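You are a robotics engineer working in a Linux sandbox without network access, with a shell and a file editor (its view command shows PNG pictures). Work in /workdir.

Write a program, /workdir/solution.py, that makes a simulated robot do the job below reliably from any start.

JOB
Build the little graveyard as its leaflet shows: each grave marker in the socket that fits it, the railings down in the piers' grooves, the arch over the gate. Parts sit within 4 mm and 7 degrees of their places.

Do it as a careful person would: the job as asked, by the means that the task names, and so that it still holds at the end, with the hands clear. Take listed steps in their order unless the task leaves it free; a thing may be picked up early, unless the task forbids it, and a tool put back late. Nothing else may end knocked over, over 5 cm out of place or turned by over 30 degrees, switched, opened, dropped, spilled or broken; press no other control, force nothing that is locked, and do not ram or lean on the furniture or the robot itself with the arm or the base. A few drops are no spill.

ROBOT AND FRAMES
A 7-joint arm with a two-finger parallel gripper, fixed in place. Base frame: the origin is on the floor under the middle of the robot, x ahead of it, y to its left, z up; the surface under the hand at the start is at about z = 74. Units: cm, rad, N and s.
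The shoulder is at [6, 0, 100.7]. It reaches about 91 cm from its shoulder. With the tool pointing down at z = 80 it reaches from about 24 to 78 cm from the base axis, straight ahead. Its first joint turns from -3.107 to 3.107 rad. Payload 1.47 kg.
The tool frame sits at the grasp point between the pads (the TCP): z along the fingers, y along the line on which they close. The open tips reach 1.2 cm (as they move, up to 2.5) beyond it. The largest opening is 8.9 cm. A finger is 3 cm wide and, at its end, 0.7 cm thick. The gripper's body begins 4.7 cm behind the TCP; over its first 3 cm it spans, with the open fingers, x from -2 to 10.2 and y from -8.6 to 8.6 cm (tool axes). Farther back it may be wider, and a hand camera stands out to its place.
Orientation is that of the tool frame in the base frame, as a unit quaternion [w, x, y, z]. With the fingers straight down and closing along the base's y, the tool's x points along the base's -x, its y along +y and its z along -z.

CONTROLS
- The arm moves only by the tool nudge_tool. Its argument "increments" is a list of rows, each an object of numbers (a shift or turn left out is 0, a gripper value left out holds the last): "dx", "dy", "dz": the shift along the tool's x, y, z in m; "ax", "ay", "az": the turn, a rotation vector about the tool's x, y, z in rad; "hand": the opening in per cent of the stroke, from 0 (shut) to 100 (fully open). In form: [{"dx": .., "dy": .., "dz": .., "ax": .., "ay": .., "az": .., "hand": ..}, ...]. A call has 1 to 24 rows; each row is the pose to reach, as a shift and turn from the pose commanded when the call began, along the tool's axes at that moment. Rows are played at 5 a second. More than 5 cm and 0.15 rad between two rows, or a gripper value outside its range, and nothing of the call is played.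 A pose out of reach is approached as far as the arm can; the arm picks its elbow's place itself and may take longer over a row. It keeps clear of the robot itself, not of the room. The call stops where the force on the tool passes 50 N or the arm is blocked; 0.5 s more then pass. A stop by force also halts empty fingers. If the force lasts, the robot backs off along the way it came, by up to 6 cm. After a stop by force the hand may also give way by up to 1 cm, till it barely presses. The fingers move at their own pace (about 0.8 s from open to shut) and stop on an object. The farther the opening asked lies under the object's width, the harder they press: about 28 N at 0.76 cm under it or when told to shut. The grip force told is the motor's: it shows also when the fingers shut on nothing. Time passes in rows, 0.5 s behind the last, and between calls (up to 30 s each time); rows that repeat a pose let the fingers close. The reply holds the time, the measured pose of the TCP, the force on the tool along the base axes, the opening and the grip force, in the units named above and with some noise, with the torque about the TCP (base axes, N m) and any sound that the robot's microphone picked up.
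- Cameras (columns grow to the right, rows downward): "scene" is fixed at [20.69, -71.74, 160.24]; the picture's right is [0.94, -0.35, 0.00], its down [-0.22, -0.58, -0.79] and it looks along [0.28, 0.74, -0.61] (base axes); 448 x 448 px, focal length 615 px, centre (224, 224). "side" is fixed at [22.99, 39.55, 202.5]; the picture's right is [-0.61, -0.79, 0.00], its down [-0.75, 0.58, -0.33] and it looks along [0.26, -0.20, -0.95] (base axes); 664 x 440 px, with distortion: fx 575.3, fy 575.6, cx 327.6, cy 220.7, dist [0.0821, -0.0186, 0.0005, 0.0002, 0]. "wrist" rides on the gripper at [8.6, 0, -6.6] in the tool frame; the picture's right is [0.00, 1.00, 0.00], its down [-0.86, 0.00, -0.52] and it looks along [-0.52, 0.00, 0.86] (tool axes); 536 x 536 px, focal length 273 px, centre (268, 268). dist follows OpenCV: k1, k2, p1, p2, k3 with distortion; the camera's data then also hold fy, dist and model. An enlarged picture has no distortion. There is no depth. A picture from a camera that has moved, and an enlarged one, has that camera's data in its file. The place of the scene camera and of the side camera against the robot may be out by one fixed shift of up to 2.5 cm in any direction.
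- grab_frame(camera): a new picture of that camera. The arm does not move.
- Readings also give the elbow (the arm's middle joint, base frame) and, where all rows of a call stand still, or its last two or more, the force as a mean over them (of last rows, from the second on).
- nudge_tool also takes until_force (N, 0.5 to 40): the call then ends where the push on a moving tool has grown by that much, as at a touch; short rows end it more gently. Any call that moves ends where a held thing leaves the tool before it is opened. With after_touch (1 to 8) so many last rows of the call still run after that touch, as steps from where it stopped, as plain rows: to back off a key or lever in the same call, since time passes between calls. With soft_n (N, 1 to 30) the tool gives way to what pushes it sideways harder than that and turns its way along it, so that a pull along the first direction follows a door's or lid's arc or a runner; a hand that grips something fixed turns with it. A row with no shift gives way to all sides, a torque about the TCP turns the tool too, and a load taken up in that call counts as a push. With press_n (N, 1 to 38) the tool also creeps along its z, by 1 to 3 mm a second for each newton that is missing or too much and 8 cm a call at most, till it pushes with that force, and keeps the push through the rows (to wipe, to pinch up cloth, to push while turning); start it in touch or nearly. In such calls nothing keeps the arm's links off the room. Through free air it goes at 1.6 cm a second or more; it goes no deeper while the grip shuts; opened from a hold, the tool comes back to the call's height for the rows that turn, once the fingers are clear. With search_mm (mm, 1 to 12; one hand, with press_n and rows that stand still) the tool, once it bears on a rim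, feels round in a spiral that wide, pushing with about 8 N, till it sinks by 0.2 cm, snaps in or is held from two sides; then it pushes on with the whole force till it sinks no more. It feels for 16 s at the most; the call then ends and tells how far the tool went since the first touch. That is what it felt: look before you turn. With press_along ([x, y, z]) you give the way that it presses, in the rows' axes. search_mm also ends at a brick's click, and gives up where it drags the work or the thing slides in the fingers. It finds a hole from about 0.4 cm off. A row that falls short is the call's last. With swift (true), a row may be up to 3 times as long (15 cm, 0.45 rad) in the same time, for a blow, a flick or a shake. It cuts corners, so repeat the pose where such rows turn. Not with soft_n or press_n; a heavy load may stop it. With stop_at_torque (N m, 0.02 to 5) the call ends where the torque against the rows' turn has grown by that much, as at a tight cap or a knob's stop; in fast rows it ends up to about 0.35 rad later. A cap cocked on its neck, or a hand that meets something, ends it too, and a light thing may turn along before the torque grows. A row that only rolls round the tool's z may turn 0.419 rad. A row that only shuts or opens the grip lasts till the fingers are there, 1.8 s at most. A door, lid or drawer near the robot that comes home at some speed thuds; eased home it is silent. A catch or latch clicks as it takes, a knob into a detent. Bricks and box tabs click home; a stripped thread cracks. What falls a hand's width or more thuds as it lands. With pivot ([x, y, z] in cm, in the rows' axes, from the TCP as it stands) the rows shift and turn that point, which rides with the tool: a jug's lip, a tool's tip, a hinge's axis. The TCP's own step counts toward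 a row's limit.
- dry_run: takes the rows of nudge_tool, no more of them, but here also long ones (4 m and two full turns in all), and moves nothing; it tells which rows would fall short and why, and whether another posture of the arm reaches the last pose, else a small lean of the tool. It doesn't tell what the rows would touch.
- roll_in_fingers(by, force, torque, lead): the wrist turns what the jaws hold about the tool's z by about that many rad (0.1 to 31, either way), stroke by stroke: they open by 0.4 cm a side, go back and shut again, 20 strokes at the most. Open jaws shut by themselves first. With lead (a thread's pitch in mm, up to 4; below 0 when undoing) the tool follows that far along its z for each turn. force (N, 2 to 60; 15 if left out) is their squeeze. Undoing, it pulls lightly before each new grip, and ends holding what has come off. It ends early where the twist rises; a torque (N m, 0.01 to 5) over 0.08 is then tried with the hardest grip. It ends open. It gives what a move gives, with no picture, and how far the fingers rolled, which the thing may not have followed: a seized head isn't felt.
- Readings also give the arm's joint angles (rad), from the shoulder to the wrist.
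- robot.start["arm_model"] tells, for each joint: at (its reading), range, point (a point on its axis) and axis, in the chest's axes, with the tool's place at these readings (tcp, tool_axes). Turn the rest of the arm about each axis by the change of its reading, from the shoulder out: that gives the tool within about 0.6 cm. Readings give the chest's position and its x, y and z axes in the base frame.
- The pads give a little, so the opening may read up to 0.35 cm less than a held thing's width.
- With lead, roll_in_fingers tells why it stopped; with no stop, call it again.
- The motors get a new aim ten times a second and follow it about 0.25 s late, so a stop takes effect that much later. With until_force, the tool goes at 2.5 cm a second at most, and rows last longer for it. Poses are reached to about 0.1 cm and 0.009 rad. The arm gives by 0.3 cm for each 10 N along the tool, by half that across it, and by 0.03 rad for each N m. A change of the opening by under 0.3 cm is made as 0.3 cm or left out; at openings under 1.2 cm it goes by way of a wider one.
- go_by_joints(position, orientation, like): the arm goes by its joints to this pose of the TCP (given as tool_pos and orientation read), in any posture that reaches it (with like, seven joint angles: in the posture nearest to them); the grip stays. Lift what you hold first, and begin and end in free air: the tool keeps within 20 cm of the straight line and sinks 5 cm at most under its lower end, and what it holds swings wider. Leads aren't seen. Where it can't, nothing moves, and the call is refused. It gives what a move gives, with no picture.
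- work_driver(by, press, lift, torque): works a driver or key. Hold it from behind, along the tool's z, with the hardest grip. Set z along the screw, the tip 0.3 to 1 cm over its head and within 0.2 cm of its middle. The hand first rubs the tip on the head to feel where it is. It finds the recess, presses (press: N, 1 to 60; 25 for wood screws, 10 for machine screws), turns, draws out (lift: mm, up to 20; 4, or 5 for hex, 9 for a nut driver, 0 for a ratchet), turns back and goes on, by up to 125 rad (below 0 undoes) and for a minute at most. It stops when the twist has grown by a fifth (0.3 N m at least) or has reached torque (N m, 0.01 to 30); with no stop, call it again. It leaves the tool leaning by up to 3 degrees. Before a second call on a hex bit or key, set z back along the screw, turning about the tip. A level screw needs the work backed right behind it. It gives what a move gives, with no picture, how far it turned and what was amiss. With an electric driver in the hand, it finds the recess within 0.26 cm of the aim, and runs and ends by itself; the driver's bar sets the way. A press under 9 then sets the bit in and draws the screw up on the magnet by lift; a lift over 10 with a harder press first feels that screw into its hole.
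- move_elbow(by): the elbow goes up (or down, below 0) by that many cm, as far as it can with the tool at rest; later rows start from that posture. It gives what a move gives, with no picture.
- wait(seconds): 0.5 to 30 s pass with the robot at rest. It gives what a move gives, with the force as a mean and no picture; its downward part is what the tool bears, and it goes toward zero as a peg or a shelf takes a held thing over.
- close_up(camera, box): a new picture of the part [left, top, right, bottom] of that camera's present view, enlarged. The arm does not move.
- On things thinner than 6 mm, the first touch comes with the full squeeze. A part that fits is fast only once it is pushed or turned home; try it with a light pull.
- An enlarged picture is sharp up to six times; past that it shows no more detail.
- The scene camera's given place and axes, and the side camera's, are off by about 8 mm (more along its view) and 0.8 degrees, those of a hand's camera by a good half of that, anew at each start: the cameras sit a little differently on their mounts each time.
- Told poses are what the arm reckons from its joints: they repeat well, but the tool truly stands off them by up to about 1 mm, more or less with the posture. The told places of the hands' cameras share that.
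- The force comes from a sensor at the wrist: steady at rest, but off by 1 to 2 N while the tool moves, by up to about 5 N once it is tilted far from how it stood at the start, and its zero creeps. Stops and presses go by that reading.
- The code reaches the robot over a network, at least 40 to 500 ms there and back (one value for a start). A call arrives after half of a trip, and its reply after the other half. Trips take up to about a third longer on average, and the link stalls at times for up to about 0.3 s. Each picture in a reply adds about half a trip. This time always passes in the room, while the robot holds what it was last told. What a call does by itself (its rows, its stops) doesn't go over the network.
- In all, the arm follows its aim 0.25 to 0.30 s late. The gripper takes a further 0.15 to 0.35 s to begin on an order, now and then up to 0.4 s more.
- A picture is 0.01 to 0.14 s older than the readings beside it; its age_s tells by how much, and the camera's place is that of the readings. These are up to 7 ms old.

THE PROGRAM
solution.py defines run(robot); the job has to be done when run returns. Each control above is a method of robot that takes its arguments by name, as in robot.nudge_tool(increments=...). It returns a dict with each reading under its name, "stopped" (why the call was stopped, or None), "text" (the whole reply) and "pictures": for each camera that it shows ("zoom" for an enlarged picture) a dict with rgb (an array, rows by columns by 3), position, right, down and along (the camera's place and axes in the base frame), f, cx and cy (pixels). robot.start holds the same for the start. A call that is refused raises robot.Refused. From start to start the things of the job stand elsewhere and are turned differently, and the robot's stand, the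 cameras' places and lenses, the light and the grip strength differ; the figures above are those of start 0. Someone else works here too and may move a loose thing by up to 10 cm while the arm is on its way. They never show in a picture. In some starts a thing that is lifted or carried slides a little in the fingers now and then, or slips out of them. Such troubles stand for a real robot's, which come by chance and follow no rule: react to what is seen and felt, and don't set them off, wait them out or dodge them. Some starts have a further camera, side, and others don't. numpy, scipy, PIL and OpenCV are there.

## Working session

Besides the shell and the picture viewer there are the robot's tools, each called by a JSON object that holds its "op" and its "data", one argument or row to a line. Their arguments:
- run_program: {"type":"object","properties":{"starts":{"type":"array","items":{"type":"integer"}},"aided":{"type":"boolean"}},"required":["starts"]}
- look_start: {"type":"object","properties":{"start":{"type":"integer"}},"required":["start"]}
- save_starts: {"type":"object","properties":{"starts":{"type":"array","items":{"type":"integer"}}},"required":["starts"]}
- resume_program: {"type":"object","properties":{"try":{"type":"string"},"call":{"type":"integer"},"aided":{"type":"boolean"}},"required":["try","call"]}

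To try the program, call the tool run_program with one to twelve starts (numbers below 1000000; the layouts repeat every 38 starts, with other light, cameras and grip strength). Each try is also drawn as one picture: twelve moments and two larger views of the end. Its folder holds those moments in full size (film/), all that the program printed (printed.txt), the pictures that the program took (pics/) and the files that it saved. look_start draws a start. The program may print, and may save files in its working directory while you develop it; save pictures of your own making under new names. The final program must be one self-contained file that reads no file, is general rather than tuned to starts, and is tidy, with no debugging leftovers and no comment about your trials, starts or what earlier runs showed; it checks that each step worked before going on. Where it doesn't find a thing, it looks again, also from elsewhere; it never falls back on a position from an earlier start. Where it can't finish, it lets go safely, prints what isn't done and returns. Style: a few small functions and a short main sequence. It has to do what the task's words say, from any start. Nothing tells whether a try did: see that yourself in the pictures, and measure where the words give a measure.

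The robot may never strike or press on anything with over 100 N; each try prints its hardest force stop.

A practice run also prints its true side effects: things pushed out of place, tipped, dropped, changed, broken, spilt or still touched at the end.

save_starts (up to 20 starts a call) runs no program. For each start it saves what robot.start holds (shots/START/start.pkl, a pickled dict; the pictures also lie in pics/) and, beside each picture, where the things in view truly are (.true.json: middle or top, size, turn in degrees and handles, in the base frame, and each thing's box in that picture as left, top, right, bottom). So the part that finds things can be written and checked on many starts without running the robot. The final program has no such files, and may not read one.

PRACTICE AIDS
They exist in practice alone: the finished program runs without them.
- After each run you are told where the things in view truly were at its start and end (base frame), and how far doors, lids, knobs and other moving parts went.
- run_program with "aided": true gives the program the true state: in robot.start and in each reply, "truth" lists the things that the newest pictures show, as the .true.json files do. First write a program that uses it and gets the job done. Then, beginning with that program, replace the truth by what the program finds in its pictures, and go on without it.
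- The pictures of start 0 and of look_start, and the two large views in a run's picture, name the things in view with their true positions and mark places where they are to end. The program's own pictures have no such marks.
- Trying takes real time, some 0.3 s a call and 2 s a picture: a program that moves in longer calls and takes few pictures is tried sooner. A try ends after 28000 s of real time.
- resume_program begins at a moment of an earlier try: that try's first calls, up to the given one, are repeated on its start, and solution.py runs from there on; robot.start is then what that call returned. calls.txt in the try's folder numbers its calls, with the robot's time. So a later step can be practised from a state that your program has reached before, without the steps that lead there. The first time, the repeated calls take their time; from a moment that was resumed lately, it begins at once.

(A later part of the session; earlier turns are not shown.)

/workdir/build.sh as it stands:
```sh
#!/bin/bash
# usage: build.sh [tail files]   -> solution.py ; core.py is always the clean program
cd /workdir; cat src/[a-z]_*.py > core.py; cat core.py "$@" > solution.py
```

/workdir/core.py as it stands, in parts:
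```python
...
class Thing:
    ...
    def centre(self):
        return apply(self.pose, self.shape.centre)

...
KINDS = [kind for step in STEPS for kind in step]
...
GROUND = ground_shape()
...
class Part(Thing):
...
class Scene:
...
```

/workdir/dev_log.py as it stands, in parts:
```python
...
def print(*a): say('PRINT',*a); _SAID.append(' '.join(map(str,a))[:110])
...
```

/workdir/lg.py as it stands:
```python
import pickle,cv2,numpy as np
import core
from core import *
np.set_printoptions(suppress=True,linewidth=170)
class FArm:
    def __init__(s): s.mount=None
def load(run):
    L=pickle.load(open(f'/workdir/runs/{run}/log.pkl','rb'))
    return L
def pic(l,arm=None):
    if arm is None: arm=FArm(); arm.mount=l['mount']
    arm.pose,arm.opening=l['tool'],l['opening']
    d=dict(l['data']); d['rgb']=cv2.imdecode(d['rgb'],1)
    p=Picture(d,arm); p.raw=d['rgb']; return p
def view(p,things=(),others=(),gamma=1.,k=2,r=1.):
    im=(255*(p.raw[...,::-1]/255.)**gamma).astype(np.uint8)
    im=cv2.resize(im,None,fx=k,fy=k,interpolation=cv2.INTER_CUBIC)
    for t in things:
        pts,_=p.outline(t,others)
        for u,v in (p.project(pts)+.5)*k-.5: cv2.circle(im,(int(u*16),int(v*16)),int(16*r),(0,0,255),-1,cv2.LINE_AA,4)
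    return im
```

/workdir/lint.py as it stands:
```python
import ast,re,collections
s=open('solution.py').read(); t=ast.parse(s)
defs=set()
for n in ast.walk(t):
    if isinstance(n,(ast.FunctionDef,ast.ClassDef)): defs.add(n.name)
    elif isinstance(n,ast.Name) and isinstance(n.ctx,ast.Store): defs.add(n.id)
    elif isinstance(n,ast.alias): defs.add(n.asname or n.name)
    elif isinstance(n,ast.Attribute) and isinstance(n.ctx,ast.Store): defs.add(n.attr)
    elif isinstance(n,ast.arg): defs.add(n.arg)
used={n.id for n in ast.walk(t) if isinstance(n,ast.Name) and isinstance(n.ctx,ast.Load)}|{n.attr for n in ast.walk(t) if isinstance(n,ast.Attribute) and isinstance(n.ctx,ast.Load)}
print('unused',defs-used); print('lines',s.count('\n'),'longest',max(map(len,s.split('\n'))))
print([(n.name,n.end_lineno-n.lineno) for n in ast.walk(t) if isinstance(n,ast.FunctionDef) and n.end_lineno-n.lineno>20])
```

{"op": "run_program", "data": {
  "starts": [133,57,33,61,62,63],
  "aided": true
}}

```text
start 133: the program ran to its end; ended at 1162 s after 495 calls; force stops 0; side effects: none; picture: runs/032_start133/film.png
truly, at the start (base frame, cm): short corner pier middle [56.3, 12.5, 79.0], turned -90.0 degrees; tall gate pier middle [65.8, 20.5, 80.3], turned 0.0 degrees; tall gate pier middle [65.3, -26.5, 80.3], turned -90.0 degrees; short corner pier middle [56.8, 20.0, 79.0], turned 0.0 degrees; fence railing middle [74.3, 13.5, 77.4], turned -90.0 degrees; fence railing middle [74.3, 1.5, 77.4], turned -90.0 degrees; graveyard gate middle [74.3, -9.5, 78.6], turned -90.0 degrees; gate arch middle [77.7, -1.9, 78.0], turned 96.0 degrees; round headstone middle [72.2, -31.4, 78.3], turned 103.0 degrees; pointed obelisk middle [65.3, 11.5, 79.8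], turned -60.0 degrees; grave cross middle [43.2, -34.7, 75.6], turned 140.0 degrees; graveyard ground middle [60.8, -8.0, 76.2], turned -90.0 degrees
truly, at the end (base frame, cm): short corner pier middle [55.6, -19.1, 79.6], turned -90.0 degrees; tall gate pier middle [55.6, -4.4, 81.0], turned -90.0 degrees; tall gate pier middle [55.6, -11.6, 81.0], turned -90.0 degrees; short corner pier middle [55.6, 3.2, 79.6], turned -90.0 degrees; fence railing middle [55.6, -0.5, 79.6], turned -90.0 degrees; fence railing middle [55.6, -15.4, 79.6], turned 90.0 degrees; graveyard gate middle [55.7, -8.0, 79.6], turned -90.0 degrees; gate arch middle [55.6, -7.9, 88.7], turned -90.0 degrees; round headstone middle [65.1, -0.1, 78.9], turned -90.0 degrees; pointed obelisk middle [65.1, -8.0, 80.4], turned -90.0 degrees; grave cross middle [65.0, -15.8, 79.6], turned 91.0 degrees; tea towel middle [59.8, -55.3, 76.0], its own corners [[59.2, -68.5, 74.1], [65.8, -57.1, 74.2], [54.1, -44.8, 74.1], [57.1, -63.7, 75.9]], 23% lying open; graveyard ground middle [60.8, -8.0, 76.2], turned -90.0 degrees; little graveyard board middle [66.8, -8.0, 75.0], turned -90.0 degrees
S11/0; OBE; CRO(A t77 w1.0 d0.55); DROP; S11/1; CRO(A t93 w4.0 d0.35); HEA; TAL; TAL; SHO; SHO; rim1.4; RAI; RAI; GAT; DROP; S11/9; GAT(B t6 w4.7 d1.0); rim1.0; GAT; ARC; S11/11 elbow 107.9 [619s]

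start 57: the program ran to its end; ended at 1600 s after 614 calls; force stops 0; side effects: none; picture: runs/032_start57/film.png
truly, at the start (base frame, cm): short corner pier middle [56.3, 12.5, 79.0], turned -90.0 degrees; tall gate pier middle [65.8, 20.5, 80.3], turned 0.0 degrees; tall gate pier middle [65.3, -26.5, 80.3], turned -90.0 degrees; short corner pier middle [56.8, 20.0, 79.0], turned 0.0 degrees; fence railing middle [74.3, 13.5, 77.4], turned -90.0 degrees; fence railing middle [74.3, 1.5, 77.4], turned -90.0 degrees; graveyard gate middle [74.3, -9.5, 78.6], turned -90.0 degrees; gate arch middle [77.7, -1.9, 78.0], turned 96.0 degrees; round headstone middle [72.2, -31.4, 78.3], turned 103.0 degrees; pointed obelisk middle [65.3, 11.5, 79.8], turned -60.0 degrees; grave cross middle [43.2, -34.7, 75.6], turned 140.0 degrees; graveyard ground middle [60.8, -8.0, 76.2], turned -90.0 degrees; little graveyard board middle [66.8, -8.0, 75.0], turned -90.0 degrees
truly, at the end (base frame, cm): short corner pier middle [55.7, -19.2, 79.6], turned -90.0 degrees; tall gate pier middle [55.7, -4.4, 81.0], turned -90.0 degrees; tall gate pier middle [55.7, -11.6, 81.0], turned -90.0 degrees; short corner pier middle [55.7, 3.2, 79.6], turned -90.0 degrees; fence railing middle [55.6, -0.5, 79.6], turned -90.0 degrees; fence railing middle [55.7, -15.5, 79.6], turned -90.0 degrees; graveyard gate middle [55.6, -8.0, 79.6], turned -90.0 degrees; gate arch middle [55.7, -8.0, 88.7], turned -90.0 degrees; round headstone middle [65.0, -0.2, 78.9], turned 90.0 degrees; pointed obelisk middle [65.0, -8.0, 80.4], turned 90.0 degrees; grave cross middle [65.1, -15.8, 79.6], turned -90.0 degrees; tea towel middle [59.8, -55.3, 76.0], its own corners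 [[59.1, -68.6, 74.1], [65.7, -57.1, 74.2], [54.1, -44.8, 74.1], [57.0, -63.8, 75.9]], 23% lying open; graveyard ground middle [60.8, -8.0, 76.2], turned -90.0 degrees; little graveyard board middle [66.8, -8.0, 75.0], turned -90.0 degrees
S11/0; OBE; DROP; S11/0; OBE(D t96 w1.56 d0.35); CRO(A t77 w1.0 d1.0); rim1.4; HEA; OBE(A t96 w1.95 d0.55); TAL; TAL; SHO; SHO; RAI; RAI; GAT; ARC; DROP; S11/10; ARC(D t95 w1.9 d0.35); the arch was not gripped; S11/10; ARC(D t94 w2.0 d0.55); slide arch [ 0.2 -0.   0.1] [ 0.  1. -1.]; ARC(B t94 w1.9 d0.35); ARC; S11/11 elbow 108.21 [731s]

start 33: the program ran to its end; ended at 1269 s after 496 calls; force stops 0; side effects: none; picture: runs/032_start33/film.png
truly, at the start (base frame, cm): short corner pier middle [56.3, 12.5, 79.0], turned -90.0 degrees; tall gate pier middle [65.8, 20.5, 80.3], turned 0.0 degrees; tall gate pier middle [65.3, -26.5, 80.3], turned -90.0 degrees; short corner pier middle [56.8, 20.0, 79.0], turned 0.0 degrees; fence railing middle [74.3, 13.5, 77.4], turned -90.0 degrees; fence railing middle [74.3, 1.5, 77.4], turned -90.0 degrees; graveyard gate middle [74.3, -9.5, 78.6], turned -90.0 degrees; gate arch middle [80.6, -8.6, 78.0], turned -91.0 degrees; round headstone middle [73.5, -40.3, 78.3], turned -83.0 degrees; pointed obelisk middle [62.9, 10.1, 79.8], turned -118.0 degrees; grave cross middle [47.1, -29.0, 78.1], turned 108.0 degrees
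truly, at the end (base frame, cm): short corner pier middle [56.3, 12.5, 79.0], turned -90.0 degrees; tall gate pier middle [65.8, 20.5, 80.3], turned 0.0 degrees; tall gate pier middle [65.3, -26.5, 80.3], turned -90.0 degrees; short corner pier middle [56.8, 20.0, 79.0], turned 0.0 degrees; fence railing middle [74.3, 13.5, 77.4], turned -90.0 degrees; fence railing middle [74.6, 1.5, 77.4], turned -90.0 degrees; graveyard gate middle [74.3, -9.5, 78.6], turned -90.0 degrees; gate arch middle [80.6, -8.6, 78.0], turned -91.0 degrees; round headstone middle [65.0, -0.2, 78.9], turned -90.0 degrees; pointed obelisk middle [71.2, 3.8, 76.0], turned -19.0 degrees; grave cross middle [65.0, -15.8, 79.6], turned -90.0 degrees; little graveyard board middle [66.8, -8.0, 75.0], turned -90.0 degrees; graveyard ground middle [60.8, -8.0, 76.2], turned -90.0 degrees; little graveyard leaflet middle [93.8, -8.0, 87.3], turned -90.0 degrees
S11/0; CRO; OBE; DROP; S11/1; OBE(D t109 w1.7 d0.5); a move was stopped: stopped in row 6: the held thing left the tool; the commanded pose is now the measured one; S11/1; HEA; slide headstone [-0.1 -0.   0.2] [-0. -1.  0.]; S11/2; S11/2; S11/2; Not done: obelisk, tall pier, short pier, railing, gate, arch elbow 105.89 [788s]

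start 61: the program ran to its end; ended at 1205 s after 532 calls; force stops 0; side effects: none; picture: runs/032_start61/film.png
truly, at the start (base frame, cm): short corner pier middle [51.3, 27.5, 79.0], turned -90.0 degrees; tall gate pier middle [60.8, 35.5, 80.3], turned 0.0 degrees; tall gate pier middle [60.3, -11.5, 80.3], turned -90.0 degrees; short corner pier middle [51.8, 35.0, 79.0], turned 0.0 degrees; fence railing middle [69.3, 28.5, 77.4], turned -90.0 degrees; fence railing middle [69.3, 16.5, 77.4], turned -90.0 degrees; graveyard gate middle [69.3, 5.5, 78.6], turned -90.0 degrees; gate arch middle [73.8, -6.8, 78.0], turned -110.0 degrees; round headstone middle [74.6, -18.8, 78.3], turned 169.0 degrees; pointed obelisk middle [74.9, 21.8, 79.8], turned 54.0 degrees; grave cross middle [40.7, 10.4, 78.1], turned 116.0 degrees; graveyard ground middle [55.8, 7.0, 76.2], turned -90.0 degrees; little graveyard board middle [61.8, 7.0, 75.0], turned -90.0 degrees
truly, at the end (base frame, cm): short corner pier middle [50.6, -4.2, 79.6], turned -90.0 degrees; tall gate pier middle [50.6, 10.6, 81.0], turned -90.0 degrees; tall gate pier middle [50.6, 3.4, 81.0], turned -89.0 degrees; short corner pier middle [50.6, 18.2, 79.6], turned -90.0 degrees; fence railing middle [50.6, 14.4, 79.6], turned -91.0 degrees; fence railing middle [50.6, -0.4, 79.6], turned -91.0 degrees; graveyard gate middle [50.6, 7.0, 79.6], turned -90.0 degrees; gate arch middle [50.7, 7.1, 88.7], turned -90.0 degrees; round headstone middle [60.0, 14.8, 78.9], turned 90.0 degrees; pointed obelisk middle [60.0, 7.0, 80.4], turned -30.0 degrees; grave cross middle [60.1, -0.8, 79.6], turned -90.0 degrees; tea towel middle [54.8, -40.3, 76.0], its own corners [[54.1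, -53.5, 74.1], [60.7, -42.1, 74.2], [49.1, -29.8, 74.1], [52.1, -48.7, 75.9]], 23% lying open; graveyard ground middle [55.8, 7.0, 76.2], turned -90.0 degrees; little graveyard board middle [61.8, 7.0, 75.0], turned -90.0 degrees
S11/0; CRO; rim1.4; OBE; slide obelisk [-0.  -0.   0.2] [-1. -0. -0.]; HEA; DROP; S11/2; HEA; TAL; TAL; SHO; SHO; RAI; RAI; GAT; DROP; S11/9; GAT(D t90 w4.7 d0.2); GAT(B t90 w4.7 d0.17); GAT; ARC; S11/11 elbow 108.51 [644s]

start 62: the program ran to its end; ended at 1599 s after 644 calls; force stops 0; side effects: none; picture: runs/032_start62/film.png
truly, at the start (base frame, cm): short corner pier middle [51.3, 17.5, 79.0], turned -90.0 degrees; tall gate pier middle [60.8, 25.5, 80.3], turned 0.0 degrees; tall gate pier middle [60.3, -21.5, 80.3], turned -90.0 degrees; short corner pier middle [51.8, 25.0, 79.0], turned 0.0 degrees; fence railing middle [69.3, 18.5, 77.4], turned -90.0 degrees; fence railing middle [69.3, 6.5, 77.4], turned -90.0 degrees; graveyard gate middle [69.3, -4.5, 78.6], turned -90.0 degrees; gate arch middle [74.5, -15.6, 78.0], turned 100.0 degrees; round headstone middle [69.3, -28.9, 78.3], turned -65.0 degrees; pointed obelisk middle [60.3, 16.5, 79.8], turned -60.0 degrees; grave cross middle [50.9, -33.9, 79.0], turned 179.0 degrees; tea towel middle [54.8, -50.3, 76.0], its own corners [[54.2, -63.5, 74.1], [60.8, -52.1, 74.2], [49.1, -39.8, 74.1], [52.1, -58.7, 75.9]], 23% lying open; graveyard ground middle [55.8, -3.0, 76.2], turned -90.0 degrees
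truly, at the end (base frame, cm): short corner pier middle [50.7, 8.2, 79.6], turned -90.0 degrees; tall gate pier middle [50.7, 0.6, 81.0], turned -90.0 degrees; tall gate pier middle [50.7, -6.6, 81.0], turned -90.0 degrees; short corner pier middle [50.7, -14.2, 79.6], turned 90.0 degrees; fence railing middle [50.7, -10.4, 79.6], turned 90.0 degrees; fence railing middle [50.6, 4.5, 79.6], turned -90.0 degrees; graveyard gate middle [50.7, -3.0, 79.6], turned -90.0 degrees; gate arch middle [50.7, -3.0, 88.7], turned 90.0 degrees; round headstone middle [60.1, 4.9, 78.9], turned 90.0 degrees; pointed obelisk middle [60.1, -3.0, 80.4], turned -90.0 degrees; grave cross middle [60.1, -10.8, 79.6], turned 90.0 degrees; tea towel middle [54.8, -50.3, 76.0], its own corners [[54.2, -63.5, 74.1], [60.8, -52.1, 74.2], [49.1, -39.8, 74.1], [52.1, -58.7, 75.9]], 23% lying open; graveyard ground middle [55.8, -3.0, 76.2], turned -90.0 degrees; little graveyard board middle [61.8, -3.0, 75.0], turned -90.0 degrees
S11/0; OBE; CRO; HEA; rim1.5; TAL; TAL; SHO; DROP; S11/5; SHO(B t90 w2.0 d0.55); SHO; SHO; RAI; DROP; S11/7; RAI(D t104 w6.5 d0.17); RAI; RAI(B t90 w6.5 d0.17); a move was stopped: stopped in row 9: the held thing left the tool; the commanded pose is now the measured one; S11/8; RAI(D t76 w6.5 d0.2); RAI(B t90 w6.5 d0.17); RAI; GAT; ARC; S11/11 elbow 108.09 [748s]

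start 63: the program ran to its end; ended at 1034 s after 465 calls; force stops 0; side effects: none; picture: runs/032_start63/film.png
truly, at the start (base frame, cm): short corner pier middle [51.3, 17.5, 79.0], turned -90.0 degrees; tall gate pier middle [60.8, 25.5, 80.3], turned 0.0 degrees; tall gate pier middle [60.3, -21.5, 80.3], turned -90.0 degrees; short corner pier middle [51.8, 25.0, 79.0], turned 0.0 degrees; fence railing middle [69.3, 18.5, 77.4], turned -90.0 degrees; fence railing middle [69.3, 6.5, 77.4], turned -90.0 degrees; graveyard gate middle [69.3, -4.5, 78.6], turned -90.0 degrees; gate arch middle [73.2, -22.2, 78.0], turned -119.0 degrees; round headstone middle [66.4, -29.4, 78.3], turned -159.0 degrees; pointed obelisk middle [73.1, 2.1, 79.8], turned 16.0 degrees; grave cross middle [55.3, -21.7, 79.0], turned 136.0 degrees; graveyard ground middle [55.8, -3.0, 76.2], turned -90.0 degrees; tea towel middle [54.8, -50.3, 76.0], its own corners [[54.2, -63.5, 74.1], [60.8, -52.1, 74.2], [49.1, -39.8, 74.1], [52.1, -58.7, 75.9]], 23% lying open; little graveyard board middle [61.8, -3.0, 75.0], turned -90.0 degrees
truly, at the end (base frame, cm): short corner pier middle [50.6, 8.2, 79.6], turned -89.0 degrees; tall gate pier middle [50.7, 0.6, 81.0], turned -91.0 degrees; tall gate pier middle [50.7, -6.6, 81.0], turned -90.0 degrees; short corner pier middle [50.7, -14.2, 79.6], turned -90.0 degrees; fence railing middle [50.7, 4.4, 79.6], turned -90.0 degrees; fence railing middle [50.7, -10.5, 79.6], turned -90.0 degrees; graveyard gate middle [50.6, -3.0, 79.6], turned -90.0 degrees; gate arch middle [50.7, -3.0, 88.7], turned -90.0 degrees; round headstone middle [60.0, 4.8, 78.9], turned -90.0 degrees; pointed obelisk middle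 [60.0, -3.0, 80.4], turned -30.0 degrees; grave cross middle [60.1, -10.8, 79.6], turned 90.0 degrees; tea towel middle [54.8, -50.3, 76.0], its own corners [[54.2, -63.5, 74.1], [60.8, -52.1, 74.2], [49.1, -39.8, 74.1], [52.1, -58.7, 75.9]], 23% lying open; graveyard ground middle [55.8, -3.0, 76.2], turned -90.0 degrees; little graveyard board middle [61.8, -3.0, 75.0], turned -90.0 degrees
S11/0; CRO; OBE; HEA; DROP; S11/2; HEA; TAL; TAL; rim1.4; SHO; DROP; S11/5; SHO; SHO(A t102 w2.0 d0.55); RAI; RAI; GAT; ARC; S11/11 elbow 109.59 [536s]
```

```bash
cd /workdir && export OMP_NUM_THREADS=1; ./build.sh; grep "FOUND obelisk\|^== [a-r]" runs/032_start33/log.txt | cut -c1-200; cat > t52.py <<'EOF'
from mc import *
import core
L=load('032_start33')
g,grass,n,parts=[l['scene'] for l in L if 'scene' in l][-1]
K={k.name:k for k in KINDS}
sc=Scene(Thing(GROUND,g),grass,[Part(K[n].shape,p,K[n]) for n,p in parts],[])
print([(p.kind.name,p.centre.round(1)) for p in sc.parts])
ex=[l for l in L if 'examine' in l['who']]
ims=[cv2.resize(cv2.imdecode(l['data']['rgb'],1),(400,400))[...,::-1] for l in ex[-16:]]
cv2.imwrite('v/a.png',np.vstack([np.hstack(ims[i:i+4]) for i in range(0,16,4)])[:,:,:][::1,::1])
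EOF
python3 t52.py; grep -n "sift" runs/032_start33/log.txt | tail -12 | cut -c1-170
```

```text
  FOUND obelisk [62.91 10.04 79.83] up [0. 0. 1.]  | true-est [-0.01  0.06 -0.03] tilt 0 est 0.1 yaw 1
== cross A [ 47.1 -29.   78.1] tilt 0 w 1.0 d 1.0 tip 0.0 pick lean 0 roll 0.6 cam -0.0 put lean 0 roll -1.8 cam 0.0 goal [ 65.  -15.8  77.1] call 110 [171s]
== obelisk A [62.9 10.  79.8] tilt 0 w 1.7 d 1.0 tip 0.0 pick lean 0 roll 1.2 cam 0.0 put lean 0 roll -0.7 cam 0.0 goal [65.  -8.  77.1] call 131 [189s]
  FOUND obelisk [70.06  3.92 77.7 ] up [ 0.    0.95 -0.32]  | true-est [ 0.04 -0.02  0.  ] tilt 108 est 108.6 yaw -0
== obelisk D [70.1  3.9 77.7] tilt 109 w 1.7 d 0.5 tip 0.0 pick lean 30 roll -0.4 cam -0.2 put lean 10 roll -1.7 cam 0.2 goal [42.8 -8.  75.5] call 218 [327s]
  FOUND obelisk [71.23  3.74 76.  ] up [ 0.86  0.49 -0.11]  | true-est [-0.03  0.06  0.  ] tilt 96 est 96.2 yaw 1
== headstone A [ 73.5 -40.3  78.3] tilt 1 w 1.2 d 1.0 tip 0.0 pick lean 29 roll 0.9 cam 0.5 put lean 30 roll 1.6 cam 0.5 goal [65.  -0.2 77.1] call 303 [454s]
  FOUND obelisk [71.22  3.73 76.01] up [ 0.86 -0.5  -0.11]  | true-est [-0.02  0.07 -0.01] tilt 96 est 96.1 yaw -20
  FOUND obelisk [71.23  3.75 75.97] up [ 0.86  0.5  -0.11]  | true-est [-0.03  0.05  0.03] tilt 96 est 96.6 yaw 1
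  FOUND obelisk [71.23  3.77 76.01] up [ 0.86 -0.5  -0.11]  | true-est [-0.03  0.03 -0.01] tilt 96 est 96.4 yaw -21
[('cross', array([ 65. , -15.8,  79.6])), ('headstone', array([65. , -0.2, 79. ])), ('tall pier', array([65.8, 20.5, 80.3])), ('tall pier', array([ 65.3, -26.5,  80.3])), ('short pier', array([56.8, 20. , 79. ])), ('short pier', array([56.3, 12.5, 79. ])), ('railing', array([74.3, 13.5, 77.6])), ('gate', array([74.3, -9.5, 78.8]))]
434:   sift p156 examine arch 0.85 at [80.6 -8.6 78.1] | true-est [ 0.    0.01 -0.14] tilt 0 est 0.1 yaw 0
435:   sift p156 <genexpr> arch 0.85 at [80.6 -8.6 78.1] | true-est [ 0.    0.01 -0.14] tilt 0 est 0.1 yaw 0
462:   sift p165 search obelisk 0.80 at [71.2  3.7 76. ] | true-est [-0.03  0.07  0.04] tilt 96 est 96.2 yaw -10
468:   sift p169 examine obelisk 0.78 at [71.2  3.8 76. ] | true-est [-0.03  0.03 -0.01] tilt 96 est 96.4 yaw -10
469:   sift p169 <genexpr> obelisk 0.78 at [71.2  3.8 76. ] | true-est [-0.03  0.03 -0.01] tilt 96 est 96.4 yaw -21
470:   sift p169 search railing 0.57 at [74.6  1.5 77.5] | true-est [-0.02  0.02 -0.15] tilt 8 est 7.0 yaw -0
476:   sift p173 examine railing 0.71 at [74.6  1.5 77.6] | true-est [-0.02  0.   -0.17] tilt 8 est 7.1 yaw -0
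477:   sift p173 <genexpr> railing 0.71 at [74.6  1.5 77.6] | true-est [-0.02  0.   -0.17] tilt 8 est 7.1 yaw -0
478:   sift p173 search arch 0.19 at [82.6  7.6 79.1] | true-est [ -1.99 -16.17  -1.05] tilt 0 est 127.8 yaw 25
479:   sift p173 search arch 0.67 at [80.6 -8.6 78.1] | true-est [-0.02  0.04 -0.06] tilt 0 est 0.2 yaw 0
485:   sift p177 examine arch 0.86 at [80.6 -8.6 78.1] | true-est [ 0.    0.02 -0.14] tilt 0 est 0.0 yaw -0
486:   sift p177 <genexpr> arch 0.86 at [80.6 -8.6 78.1] | true-est [ 0.    0.02 -0.14] tilt 0 est 0.0 yaw -0
```

View /workdir/v/a.png

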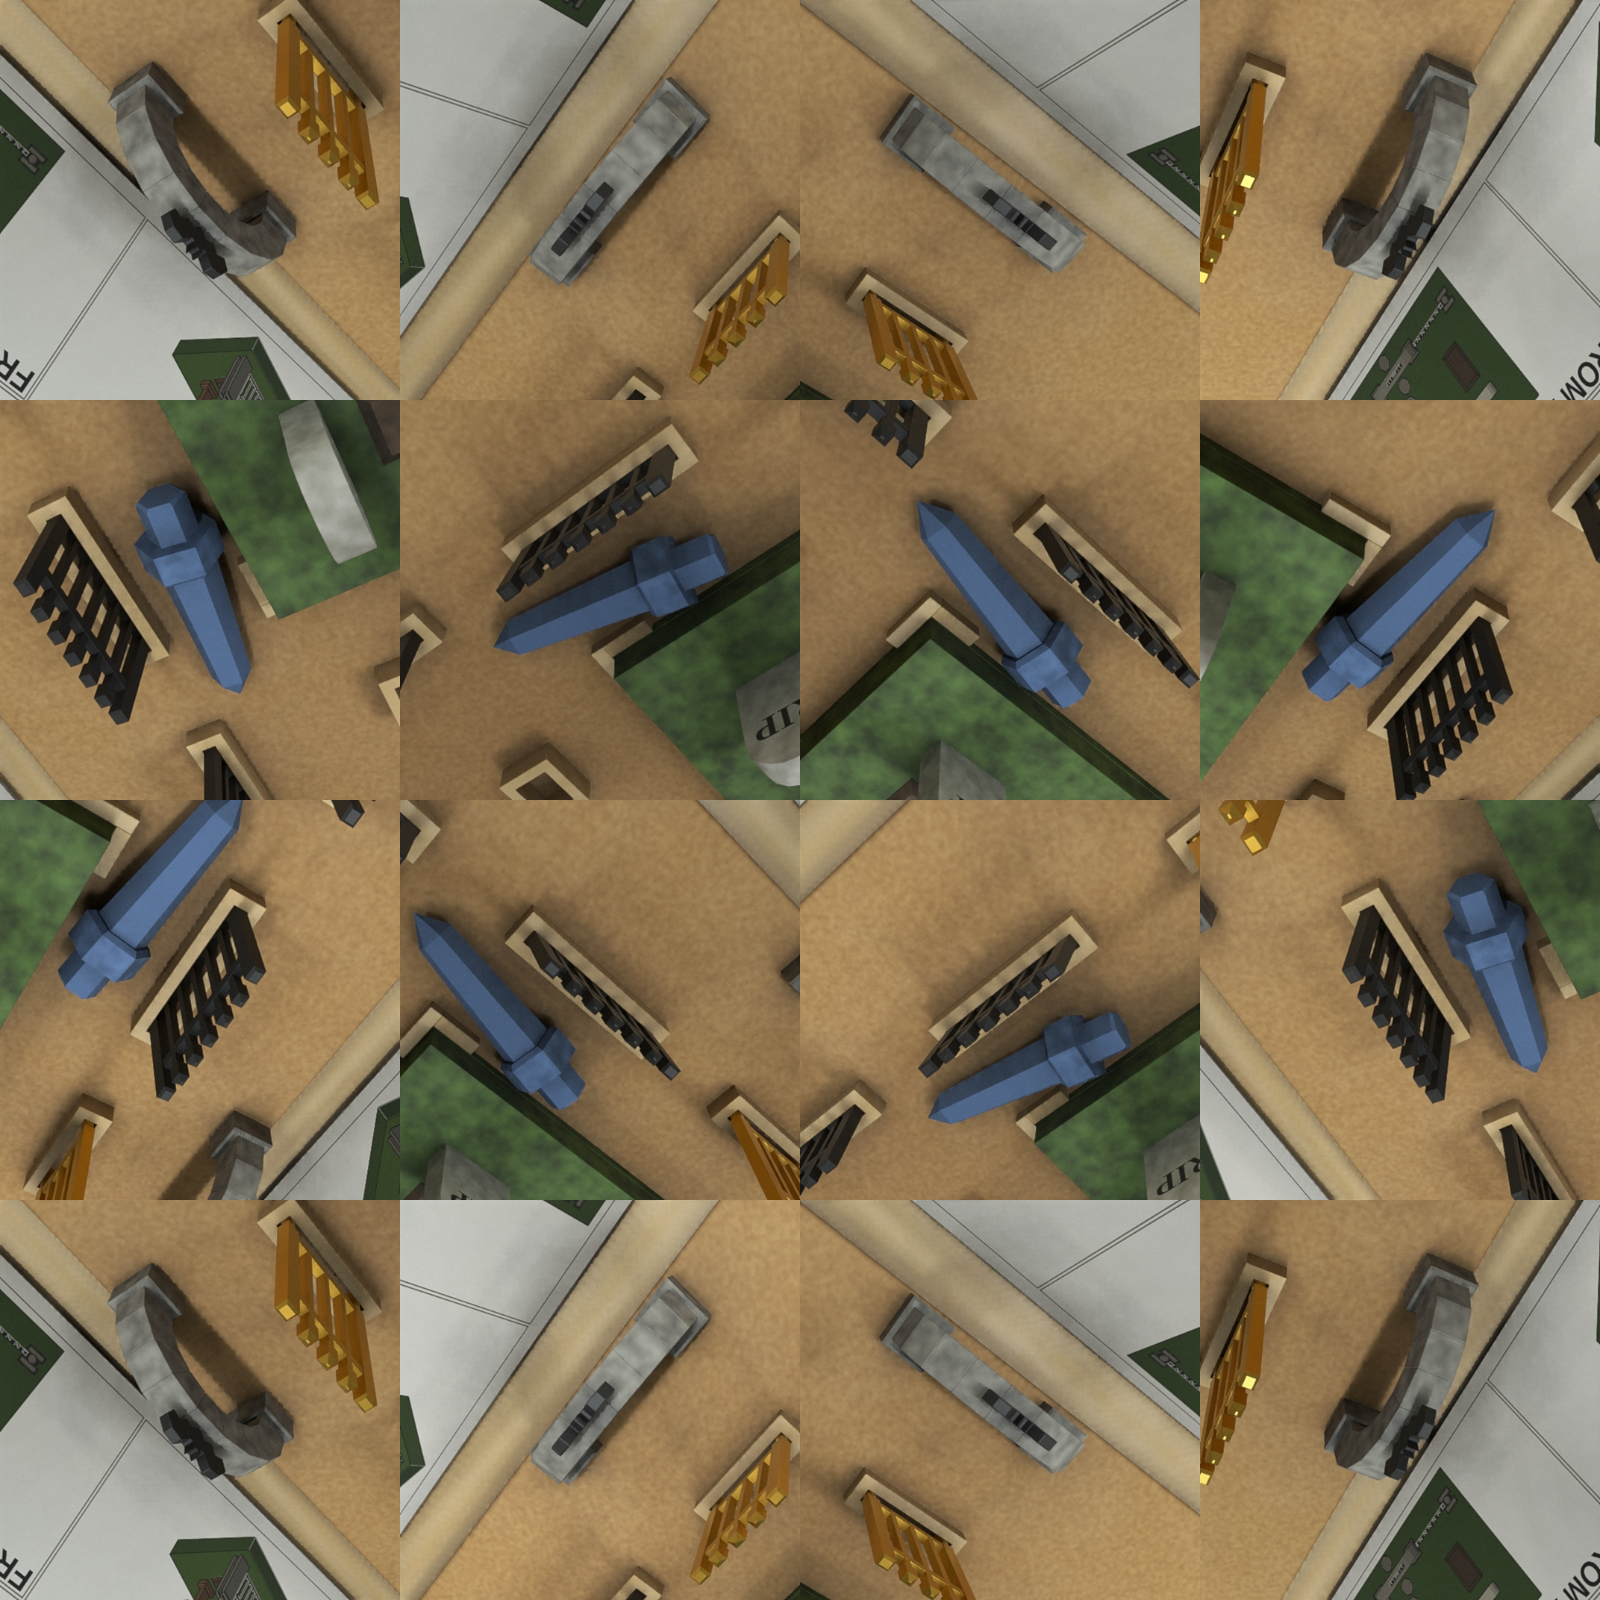

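```bash
cd /workdir && ls && cmp core.py solution.py; python3 lint.py; wc -l solution.py; cat t52.py; cat src/b_kit.py
```

```text
base.py
build.sh
cal0.npy
cal0.py
core.py
core_before.py
dev_drop.py
dev_drop2.py
dev_drop3.py
dev_lay.py
dev_log.py
dev_reach.py
dev_run1.py
dev_run2.py
dev_short.py
dev_truth.py
ed.py
f1.py
f2.py
fix.py
geo.py
grip.py
lg.py
lint.py
log.txt
mc.py
meas.py
mont.py
n1.txt
n2.txt
o1.txt
o2.txt
off.txt
pics
runs
shots
show.sh
solution.py
solution_v14.py
src
src_bak1
src_bak2
src_bak3
src_bak4
src_bak5
st1.py
start0
t0.py
t1.py
t10.py
t11.py
t12.py
t13.py
t14.py
t15.py
t15v.py
t16.py
t17.py
t18.py
t19.py
t2.py
t20.py
t21.py
t22.py
t23.py
t24.py
t25.py
t26.py
t27.py
t28.py
t29.py
t3.py
t30.py
t31.py
t32.py
t33.py
t34.py
t35.py
t36.py
t37.py
t38.py
t39.py
t4.py
t40.py
t41.py
t42.py
t43.py
t44.py
t45.py
t46.py
t47.py
t48.py
t49.py
t5.py
t50.py
t51.py
t52.py
t6.py
t7.py
t8.py
t9.py
tab.py
tab.txt
tail.sh
v
unused {'__init__', '_', 'run'}
lines 1373 longest 123
[('fit', 22), ('best_plan', 26), ('match', 22)]
1373 solution.py
from mc import *
import core
L=load('032_start33')
g,grass,n,parts=[l['scene'] for l in L if 'scene' in l][-1]
K={k.name:k for k in KINDS}
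sc=Scene(Thing(GROUND,g),grass,[Part(K[n].shape,p,K[n]) for n,p in parts],[])
print([(p.kind.name,p.centre.round(1)) for p in sc.parts])
ex=[l for l in L if 'examine' in l['who']]
ims=[cv2.resize(cv2.imdecode(l['data']['rgb'],1),(400,400))[...,::-1] for l in ex[-16:]]
cv2.imwrite('v/a.png',np.vstack([np.hstack(ims[i:i+4]) for i in range(0,16,4)])[:,:,:][::1,::1])
# ---------------------------------------------------------------- the kit
# A part's origin lies where it rests once it is built in, with x along its broad side.
# The ground's origin is the middle of its top, with x along the fence and y toward the graves.

PEG, HOLDER = 1.6, 1.2
BOARD_TOP, TABLE_TOP = -2.2, -3.1
FENCE_Y, GRAVE_Y = -5.2, 4.2
MAT_Y, MAT_XS = -18, (0, -10, 10, -20, 20)
SIDES = (-1, 1)


def peg(outline, length=PEG):
    tip = outline - 0.14 * unit(outline - outline.mean(0))
    return stack((tip, -length), (outline, 0.1 - length), (outline, 0))


def cross_shape():
    return Shape([peg(rect(1.5, 1.1)), block(2.2, 1.6, 0, 0.8, bevel=0.2),
                  block(1.2, 1.0, 0.7, 6.6), block(4.0, 0.9, 4.08, 5.1)])


def obelisk_shape():
    plinth = [(1.5, 0), (1.5, 1.15), (1.3, 1.3)]
    shaft = [(1.12, 1.2), (0.8, 7.0), (0.05, 8.2)]
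    return Shape([peg(polygon(0.9, 6))]
                 + [stack(*[(polygon(r, 6), z) for r, z in part]) for part in (plinth, shaft)])


def headstone_shape():
    return Shape([peg(rect(2.6, 0.9)), block(3.6, 1.2, 0, 3.4), slab(polygon(1.8, 24, 0, 3.4)[:13], 1.15)])


def pier_shape(height, top):
    cheeks = [block(2.0, 0.71, 0, height, 0, side * 0.645, bevel=0.12) for side in SIDES]
    return Shape([peg(rect(1.2, 1.2)), block(0.95, 0.8, 0, height - 0.03), top, *cheeks])


def ball(radius, z):
    angles = np.linspace(-1.3, 1.3, 6)
    return stack(*[(polygon(radius * np.cos(a), 10), z + radius * np.sin(a)) for a in angles])


def fence_solids(width, height, bars):
    solids = [block(width - 0.6, 0.46, z, z + 0.33) for z in (0.26, height - 1.54)]
    for x in (0.3 - width / 2, width / 2 - 0.3):
        post, end = rect(0.6, 0.5, x), rect(0.4, 0.3, x)
        solids += [stack((end, 0), (post, 0.1), (post, height - 0.1), (end, height))]
    for x in np.linspace(0.3 - width / 2, width / 2 - 0.3, bars + 2)[1:-1]:
        head, tip = rect(0.5, 0.46, x), rect(0.12, 0.1, x)
        solids += [block(0.25, 0.44, 0.4, height - 0.55, x),
                   stack((head, height - 0.6), (head, height + 0.11), (tip, height + 0.31))]
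    return solids


def gate_shape():
    pegs = [peg(polygon(0.26, 12, side * 2.05), 1.2) for side in SIDES]
    return Shape(fence_solids(4.7, 6.2, 3) + pegs)


def arch_shape():
    rings = [polygon(radius, 18)[:10] * (1, 0.85) + (0, 1.3) for radius in (2.8, 4.4)]
    stones = [slab(np.vstack([ring[i:i + 2] for ring in rings]), 1.4) for i in range(9)]
    feet = [block(2.0, 2.0, 0, 1.3, side * 3.6, bevel=0.12) for side in SIDES]
    wing = np.array([(0, 4.9), (0.7, 5.05), (1.35, 5.33), (1.55, 5.78), (1.3, 6.27), (0.8, 6.38), (0, 5.6)])
    bat = [slab(wing * (side, 1), 0.37) for side in SIDES] + [block(0.5, 0.36, 5.2, 6.05)]
    return Shape(stones + feet + bat)


def ring_grip(angle):
    """The grip from within and without on that stone of the arch."""
    way = unit(np.array([0.85 * np.cos(angle), 0, np.sin(angle)]))
    return way, 1.9, np.array([4.33 * np.cos(angle), 0, 1.3 + 3.68 * np.sin(angle)]) - 0.95 * way


def ground_shape():
    sockets = [rect(1.25, 1.25, side * x, FENCE_Y) for x in (3.6, 11.2) for side in SIDES]
    sockets += [polygon(0.28, 8, side * 2.05, FENCE_Y) for side in SIDES]
    sockets += [rect(2.65, 0.95, -7.8, GRAVE_Y), polygon(0.93, 6, 0, GRAVE_Y),
                rect(1.55, 1.15, 7.8, GRAVE_Y)]
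    mounds = [rect(2.6, 4.2, side * 7.8, 0.4) for side in SIDES]
    return Shape([block(26, 16, BOARD_TOP, 0)], sockets + mounds, step=0.3)


@dataclass(eq=False)
class Kind:
    name: str
    shape: Shape
    colour: list    # the ranges of its tints in light and in shade, counted from those of the grass
    symmetry: int   # so many turns about z look the same
    places: list    # where it is built in: x, y, z on the ground
    holders: list   # where the board has a holder for it: x, y, yaw
    entries: list   # the heights above its place at which it meets a guide
    grips: list     # the fingers' closing direction, the width there, and the point x, y, z
    rough: int = 0  # so many of the last grips are only good for setting the part down

    @property
    def foot(self):
        return -self.shape.corners[:, 2].min()

    @cached_property
    def turns(self):
        return pose(turn=np.outer(np.arange(self.symmetry) * 2 * np.pi / self.symmetry, UP))


BROWN = [[(0.53, 0.7), (0.24, 0.6), (-0.5, 0.35)], [(0.25, 0.7), (0.24, 0.8), (-1.4, -0.3)]]
BLACK = [[(0.55, 0.7), (-0.32, -0.17), (-0.6, 0.05)], [(0.3, 0.75), (-0.32, 0.4), (-2.5, -0.5)]]
BLUE = [[(0.4, 0.85), (-1.0, -0.35), (-1.5, 0.6)]]
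GREY = [[(0.38, 0.7), (-0.28, 0.13), (-1.5, 1.0)]]
GOLD = [[(-0.9, 0.25), (0.6, 2.2), (-1.0, 1.2)]]
LENGTHWISE, ACROSS, ENDWISE = np.eye(3)
RIDGES, FLATS = polygon(1, 12)[0:6:2], polygon(1, 12)[1:6:2]
PEG_GRIPS = [(way, 1.2, (0, 0, -1.0)) for way in (ACROSS, LENGTHWISE)]
SLOTS = [(-21.5, 13.5, 0), (-9.5, 13.5, 0)]

CROSS = Kind("cross", cross_shape(), BROWN, 2, [(7.8, GRAVE_Y, 0)], [(22.5, -4.5, 0)], [PEG],
             [(ACROSS, 1.0, (0, 0, 4.7)), (LENGTHWISE, 4.0, (0, 0, 4.6)), (LENGTHWISE, 1.2, (0, 0, 2.6)),
              (ENDWISE, 8.2, (0, 0, 2.5))])
OBELISK = Kind("obelisk", obelisk_shape(), BLUE, 6, [(0, GRAVE_Y, 0)], [(-19.5, 4.5, np.pi / 6)], [PEG],
               [((*way, 0), width, (0, 0, z))
                for ways, width, z in ((FLATS, 1.7, 5.0), (FLATS, 2.6, 0.6), (RIDGES, 1.95, 5.0),
                                       (FLATS, 1.9, 3.2), (FLATS, 1.55, 6.8), (FLATS, 1.56, -1.0))
                for way in ways], rough=6)
HEADSTONE = Kind("headstone", headstone_shape(), GREY, 2, [(-7.8, GRAVE_Y, 0)], [(27.5, 4.0, np.pi / 2)], [PEG],
                 [(ACROSS, 1.2, (0, 0, 3.4)), (LENGTHWISE, 3.6, (0, 0, 2.8)), (ENDWISE, 6.8, (0, 0, 1.8))])
TALL_PIER = Kind("tall pier", pier_shape(8.5, block(0.8, 0.8, 8.4, 9.3, bevel=0.15)), GREY, 2,
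                 [(side * 3.6, FENCE_Y, 0) for side in SIDES], [(-28.5, 5, np.pi / 2), (18.5, 4.5, 0)], [PEG],
                 [(way, 2.0, (0, 0, z)) for z in (6.8, 4.2, 1.6) for way in (ACROSS, LENGTHWISE)] + PEG_GRIPS, rough=2)
SHORT_PIER = Kind("short pier", pier_shape(5.8, ball(0.48, 6.2)), GREY, 2,
                  [(side * 11.2, FENCE_Y, 0) for side in SIDES], [(-28, -4, np.pi / 2), (-20.5, -4.5, 0)], [PEG],
                  [(way, 2.0, (0, 0, z)) for z in (4.3, 1.8) for way in (ACROSS, LENGTHWISE)] + PEG_GRIPS, rough=2)
RAILING = Kind("railing", Shape(fence_solids(6.5, 5.0, 5)), BLACK, 2,
               [(side * 7.4, FENCE_Y, 0) for side in SIDES], SLOTS, [8.5, 5.8],
               [(ACROSS, 0.5, (x, 0, 3.9)) for x in (0, -0.6, 0.6, -2.2, 2.2)]
               + [(LENGTHWISE, 6.5, (0, 0, z)) for z in (3.8, 2.6, 1.2)]
               + [(ENDWISE, 5.05, (x, 0, 2.79)) for x in (0, -1.2, 1.2)], rough=3)
GATE = Kind("gate", gate_shape(), GOLD, 2, [(0, FENCE_Y, 0)], [*SLOTS, (1.5, 13.5, 0)], [8.5, 1.2],
            [(ACROSS, 0.5, (0, 0, 4.9))] + [(LENGTHWISE, 4.7, (0, 0, z)) for z in (4.8, 3.0, 1.2)]
            + [(ENDWISE, 6.25, (0, 0, 3.39))], rough=1)
ARCH = Kind("arch", arch_shape(), GREY, 2, [(0, FENCE_Y, 8.5)], [], [0.8],
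            [(ACROSS, 1.4, (x, 0, z)) for x, z in ((0, 4.4), (-1.4, 4.2), (1.4, 4.2), (-3.1, 2.8), (3.1, 2.8))]
            + [(LENGTHWISE, 2.0, (side * 3.6, 0, 0.7)) for side in SIDES]
            + [ring_grip(angle) for angle in np.radians([30, 150, 50, 130, 90])], rough=5)
MARKERS = (CROSS, OBELISK, HEADSTONE)
THIN, STOUT = (RAILING, GATE), (OBELISK, HEADSTONE, TALL_PIER, SHORT_PIER)
STEPS = [MARKERS, (TALL_PIER,), (SHORT_PIER,), (RAILING,), (GATE,), (ARCH,)]
KINDS = [kind for step in STEPS for kind in step]


def board_shape():
    holders = {}
    for kind in KINDS:
        foot = kind.shape.corners[kind.shape.corners[:, 2] < 0.5 - kind.foot]
        for x, y, yaw in kind.holders:
            width, depth, _ = np.ptp(apply(upright(0, 0, 0, yaw), foot), axis=0) + 1.1
            holders.setdefault((x, y), block(width, depth, BOARD_TOP, BOARD_TOP + HOLDER, x, y))
    stops = [block(width, depth, BOARD_TOP, BOARD_TOP + 0.8, i * (13.6 - width / 2), j * (8.6 - depth / 2))
             for width, depth in ((2.5, 0.5), (0.5, 2.5)) for i, j in product(SIDES, SIDES)]
    return Shape([block(66, 30, TABLE_TOP, BOARD_TOP, 0, 6), *holders.values(), *stops], step=0.3)


GROUND = ground_shape()
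BOARD = board_shape()
TABLE = Shape([block(200, 90, TABLE_TOP - 3, TABLE_TOP)], step=50)
LEAFLET = Shape([stack((rect(42, 19.5, 0, 33), TABLE_TOP), (rect(42, 5, 0, 40.3), 23.7))], step=0.5)


@dataclass(eq=False)
class Part(Thing):
    kind: Kind

    @property
    def toppled(self):
        return self.pose[2, 2] < 0.95

    def sits_at(self, place, within=0.25):
        """Tells whether the part has that pose, or one that looks the same."""
        off = inv(place @ self.kind.turns) @ self.pose
        turn = norm(off[:, :3, :3] - np.eye(3), axis=(1, 2)).min() / np.sqrt(2)
        return norm(off[0, :3, 3]) < within and turn < within / 3


@dataclass
class Scene:
    ground: Thing
    grass: np.ndarray   # its tints
    parts: list
    misses: list        # the tool's poses at grasps that failed

    def fixed(self):
        return [Thing(shape, self.ground.pose) for shape in (GROUND, BOARD, TABLE, LEAFLET)]

    def things(self, without=None):
        return self.fixed() + [part for part in self.parts if part is not without]

    def without(self, parts):
        return replace(self, parts=[part for part in self.parts if part not in parts])

    def at(self, x, y, z, yaw=0.0):
        return self.ground.pose @ upright(x, y, z, yaw)

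    def places(self, kind):
        return [self.at(*place) for place in kind.places]

    def holders(self, kind):
        return [self.at(x, y, BOARD_TOP + kind.foot, yaw) for x, y, yaw in kind.holders]

    def on_mat(self, kind, postures):
        """The poses in which a part rests on the mat in front of the board."""
        return [self.at(x, MAT_Y, TABLE_TOP - Thing(kind.shape, posture).bottom) @ posture
                for x in MAT_XS for posture in postures]

    def free(self, places):
        return [place for place in places if not any(part.sits_at(place) for part in self.parts)]

    def lacks(self, kind):
        return len(kind.places) > sum(part.kind is kind for part in self.parts)

    def built(self, part):
        return any(map(part.sits_at, self.places(part.kind)))

    def loose(self):
        return [part for part in self.parts if not self.built(part)]

    def astray(self, part):
        """Tells whether a loose part is within the graveyard, or lies anywhere but on the mat."""
        x, y, _ = apply(inv(self.ground.pose), part.centre)
        return (abs(x) < 13 and FENCE_Y - 1 < y < 8) or (part.toppled and y > -9)

    def holds(self, part):
        """Tells whether the part stands in a holder or a socket."""
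        return any(part.sits_at(place, 0.8) for place in self.places(part.kind) + self.holders(part.kind))
```

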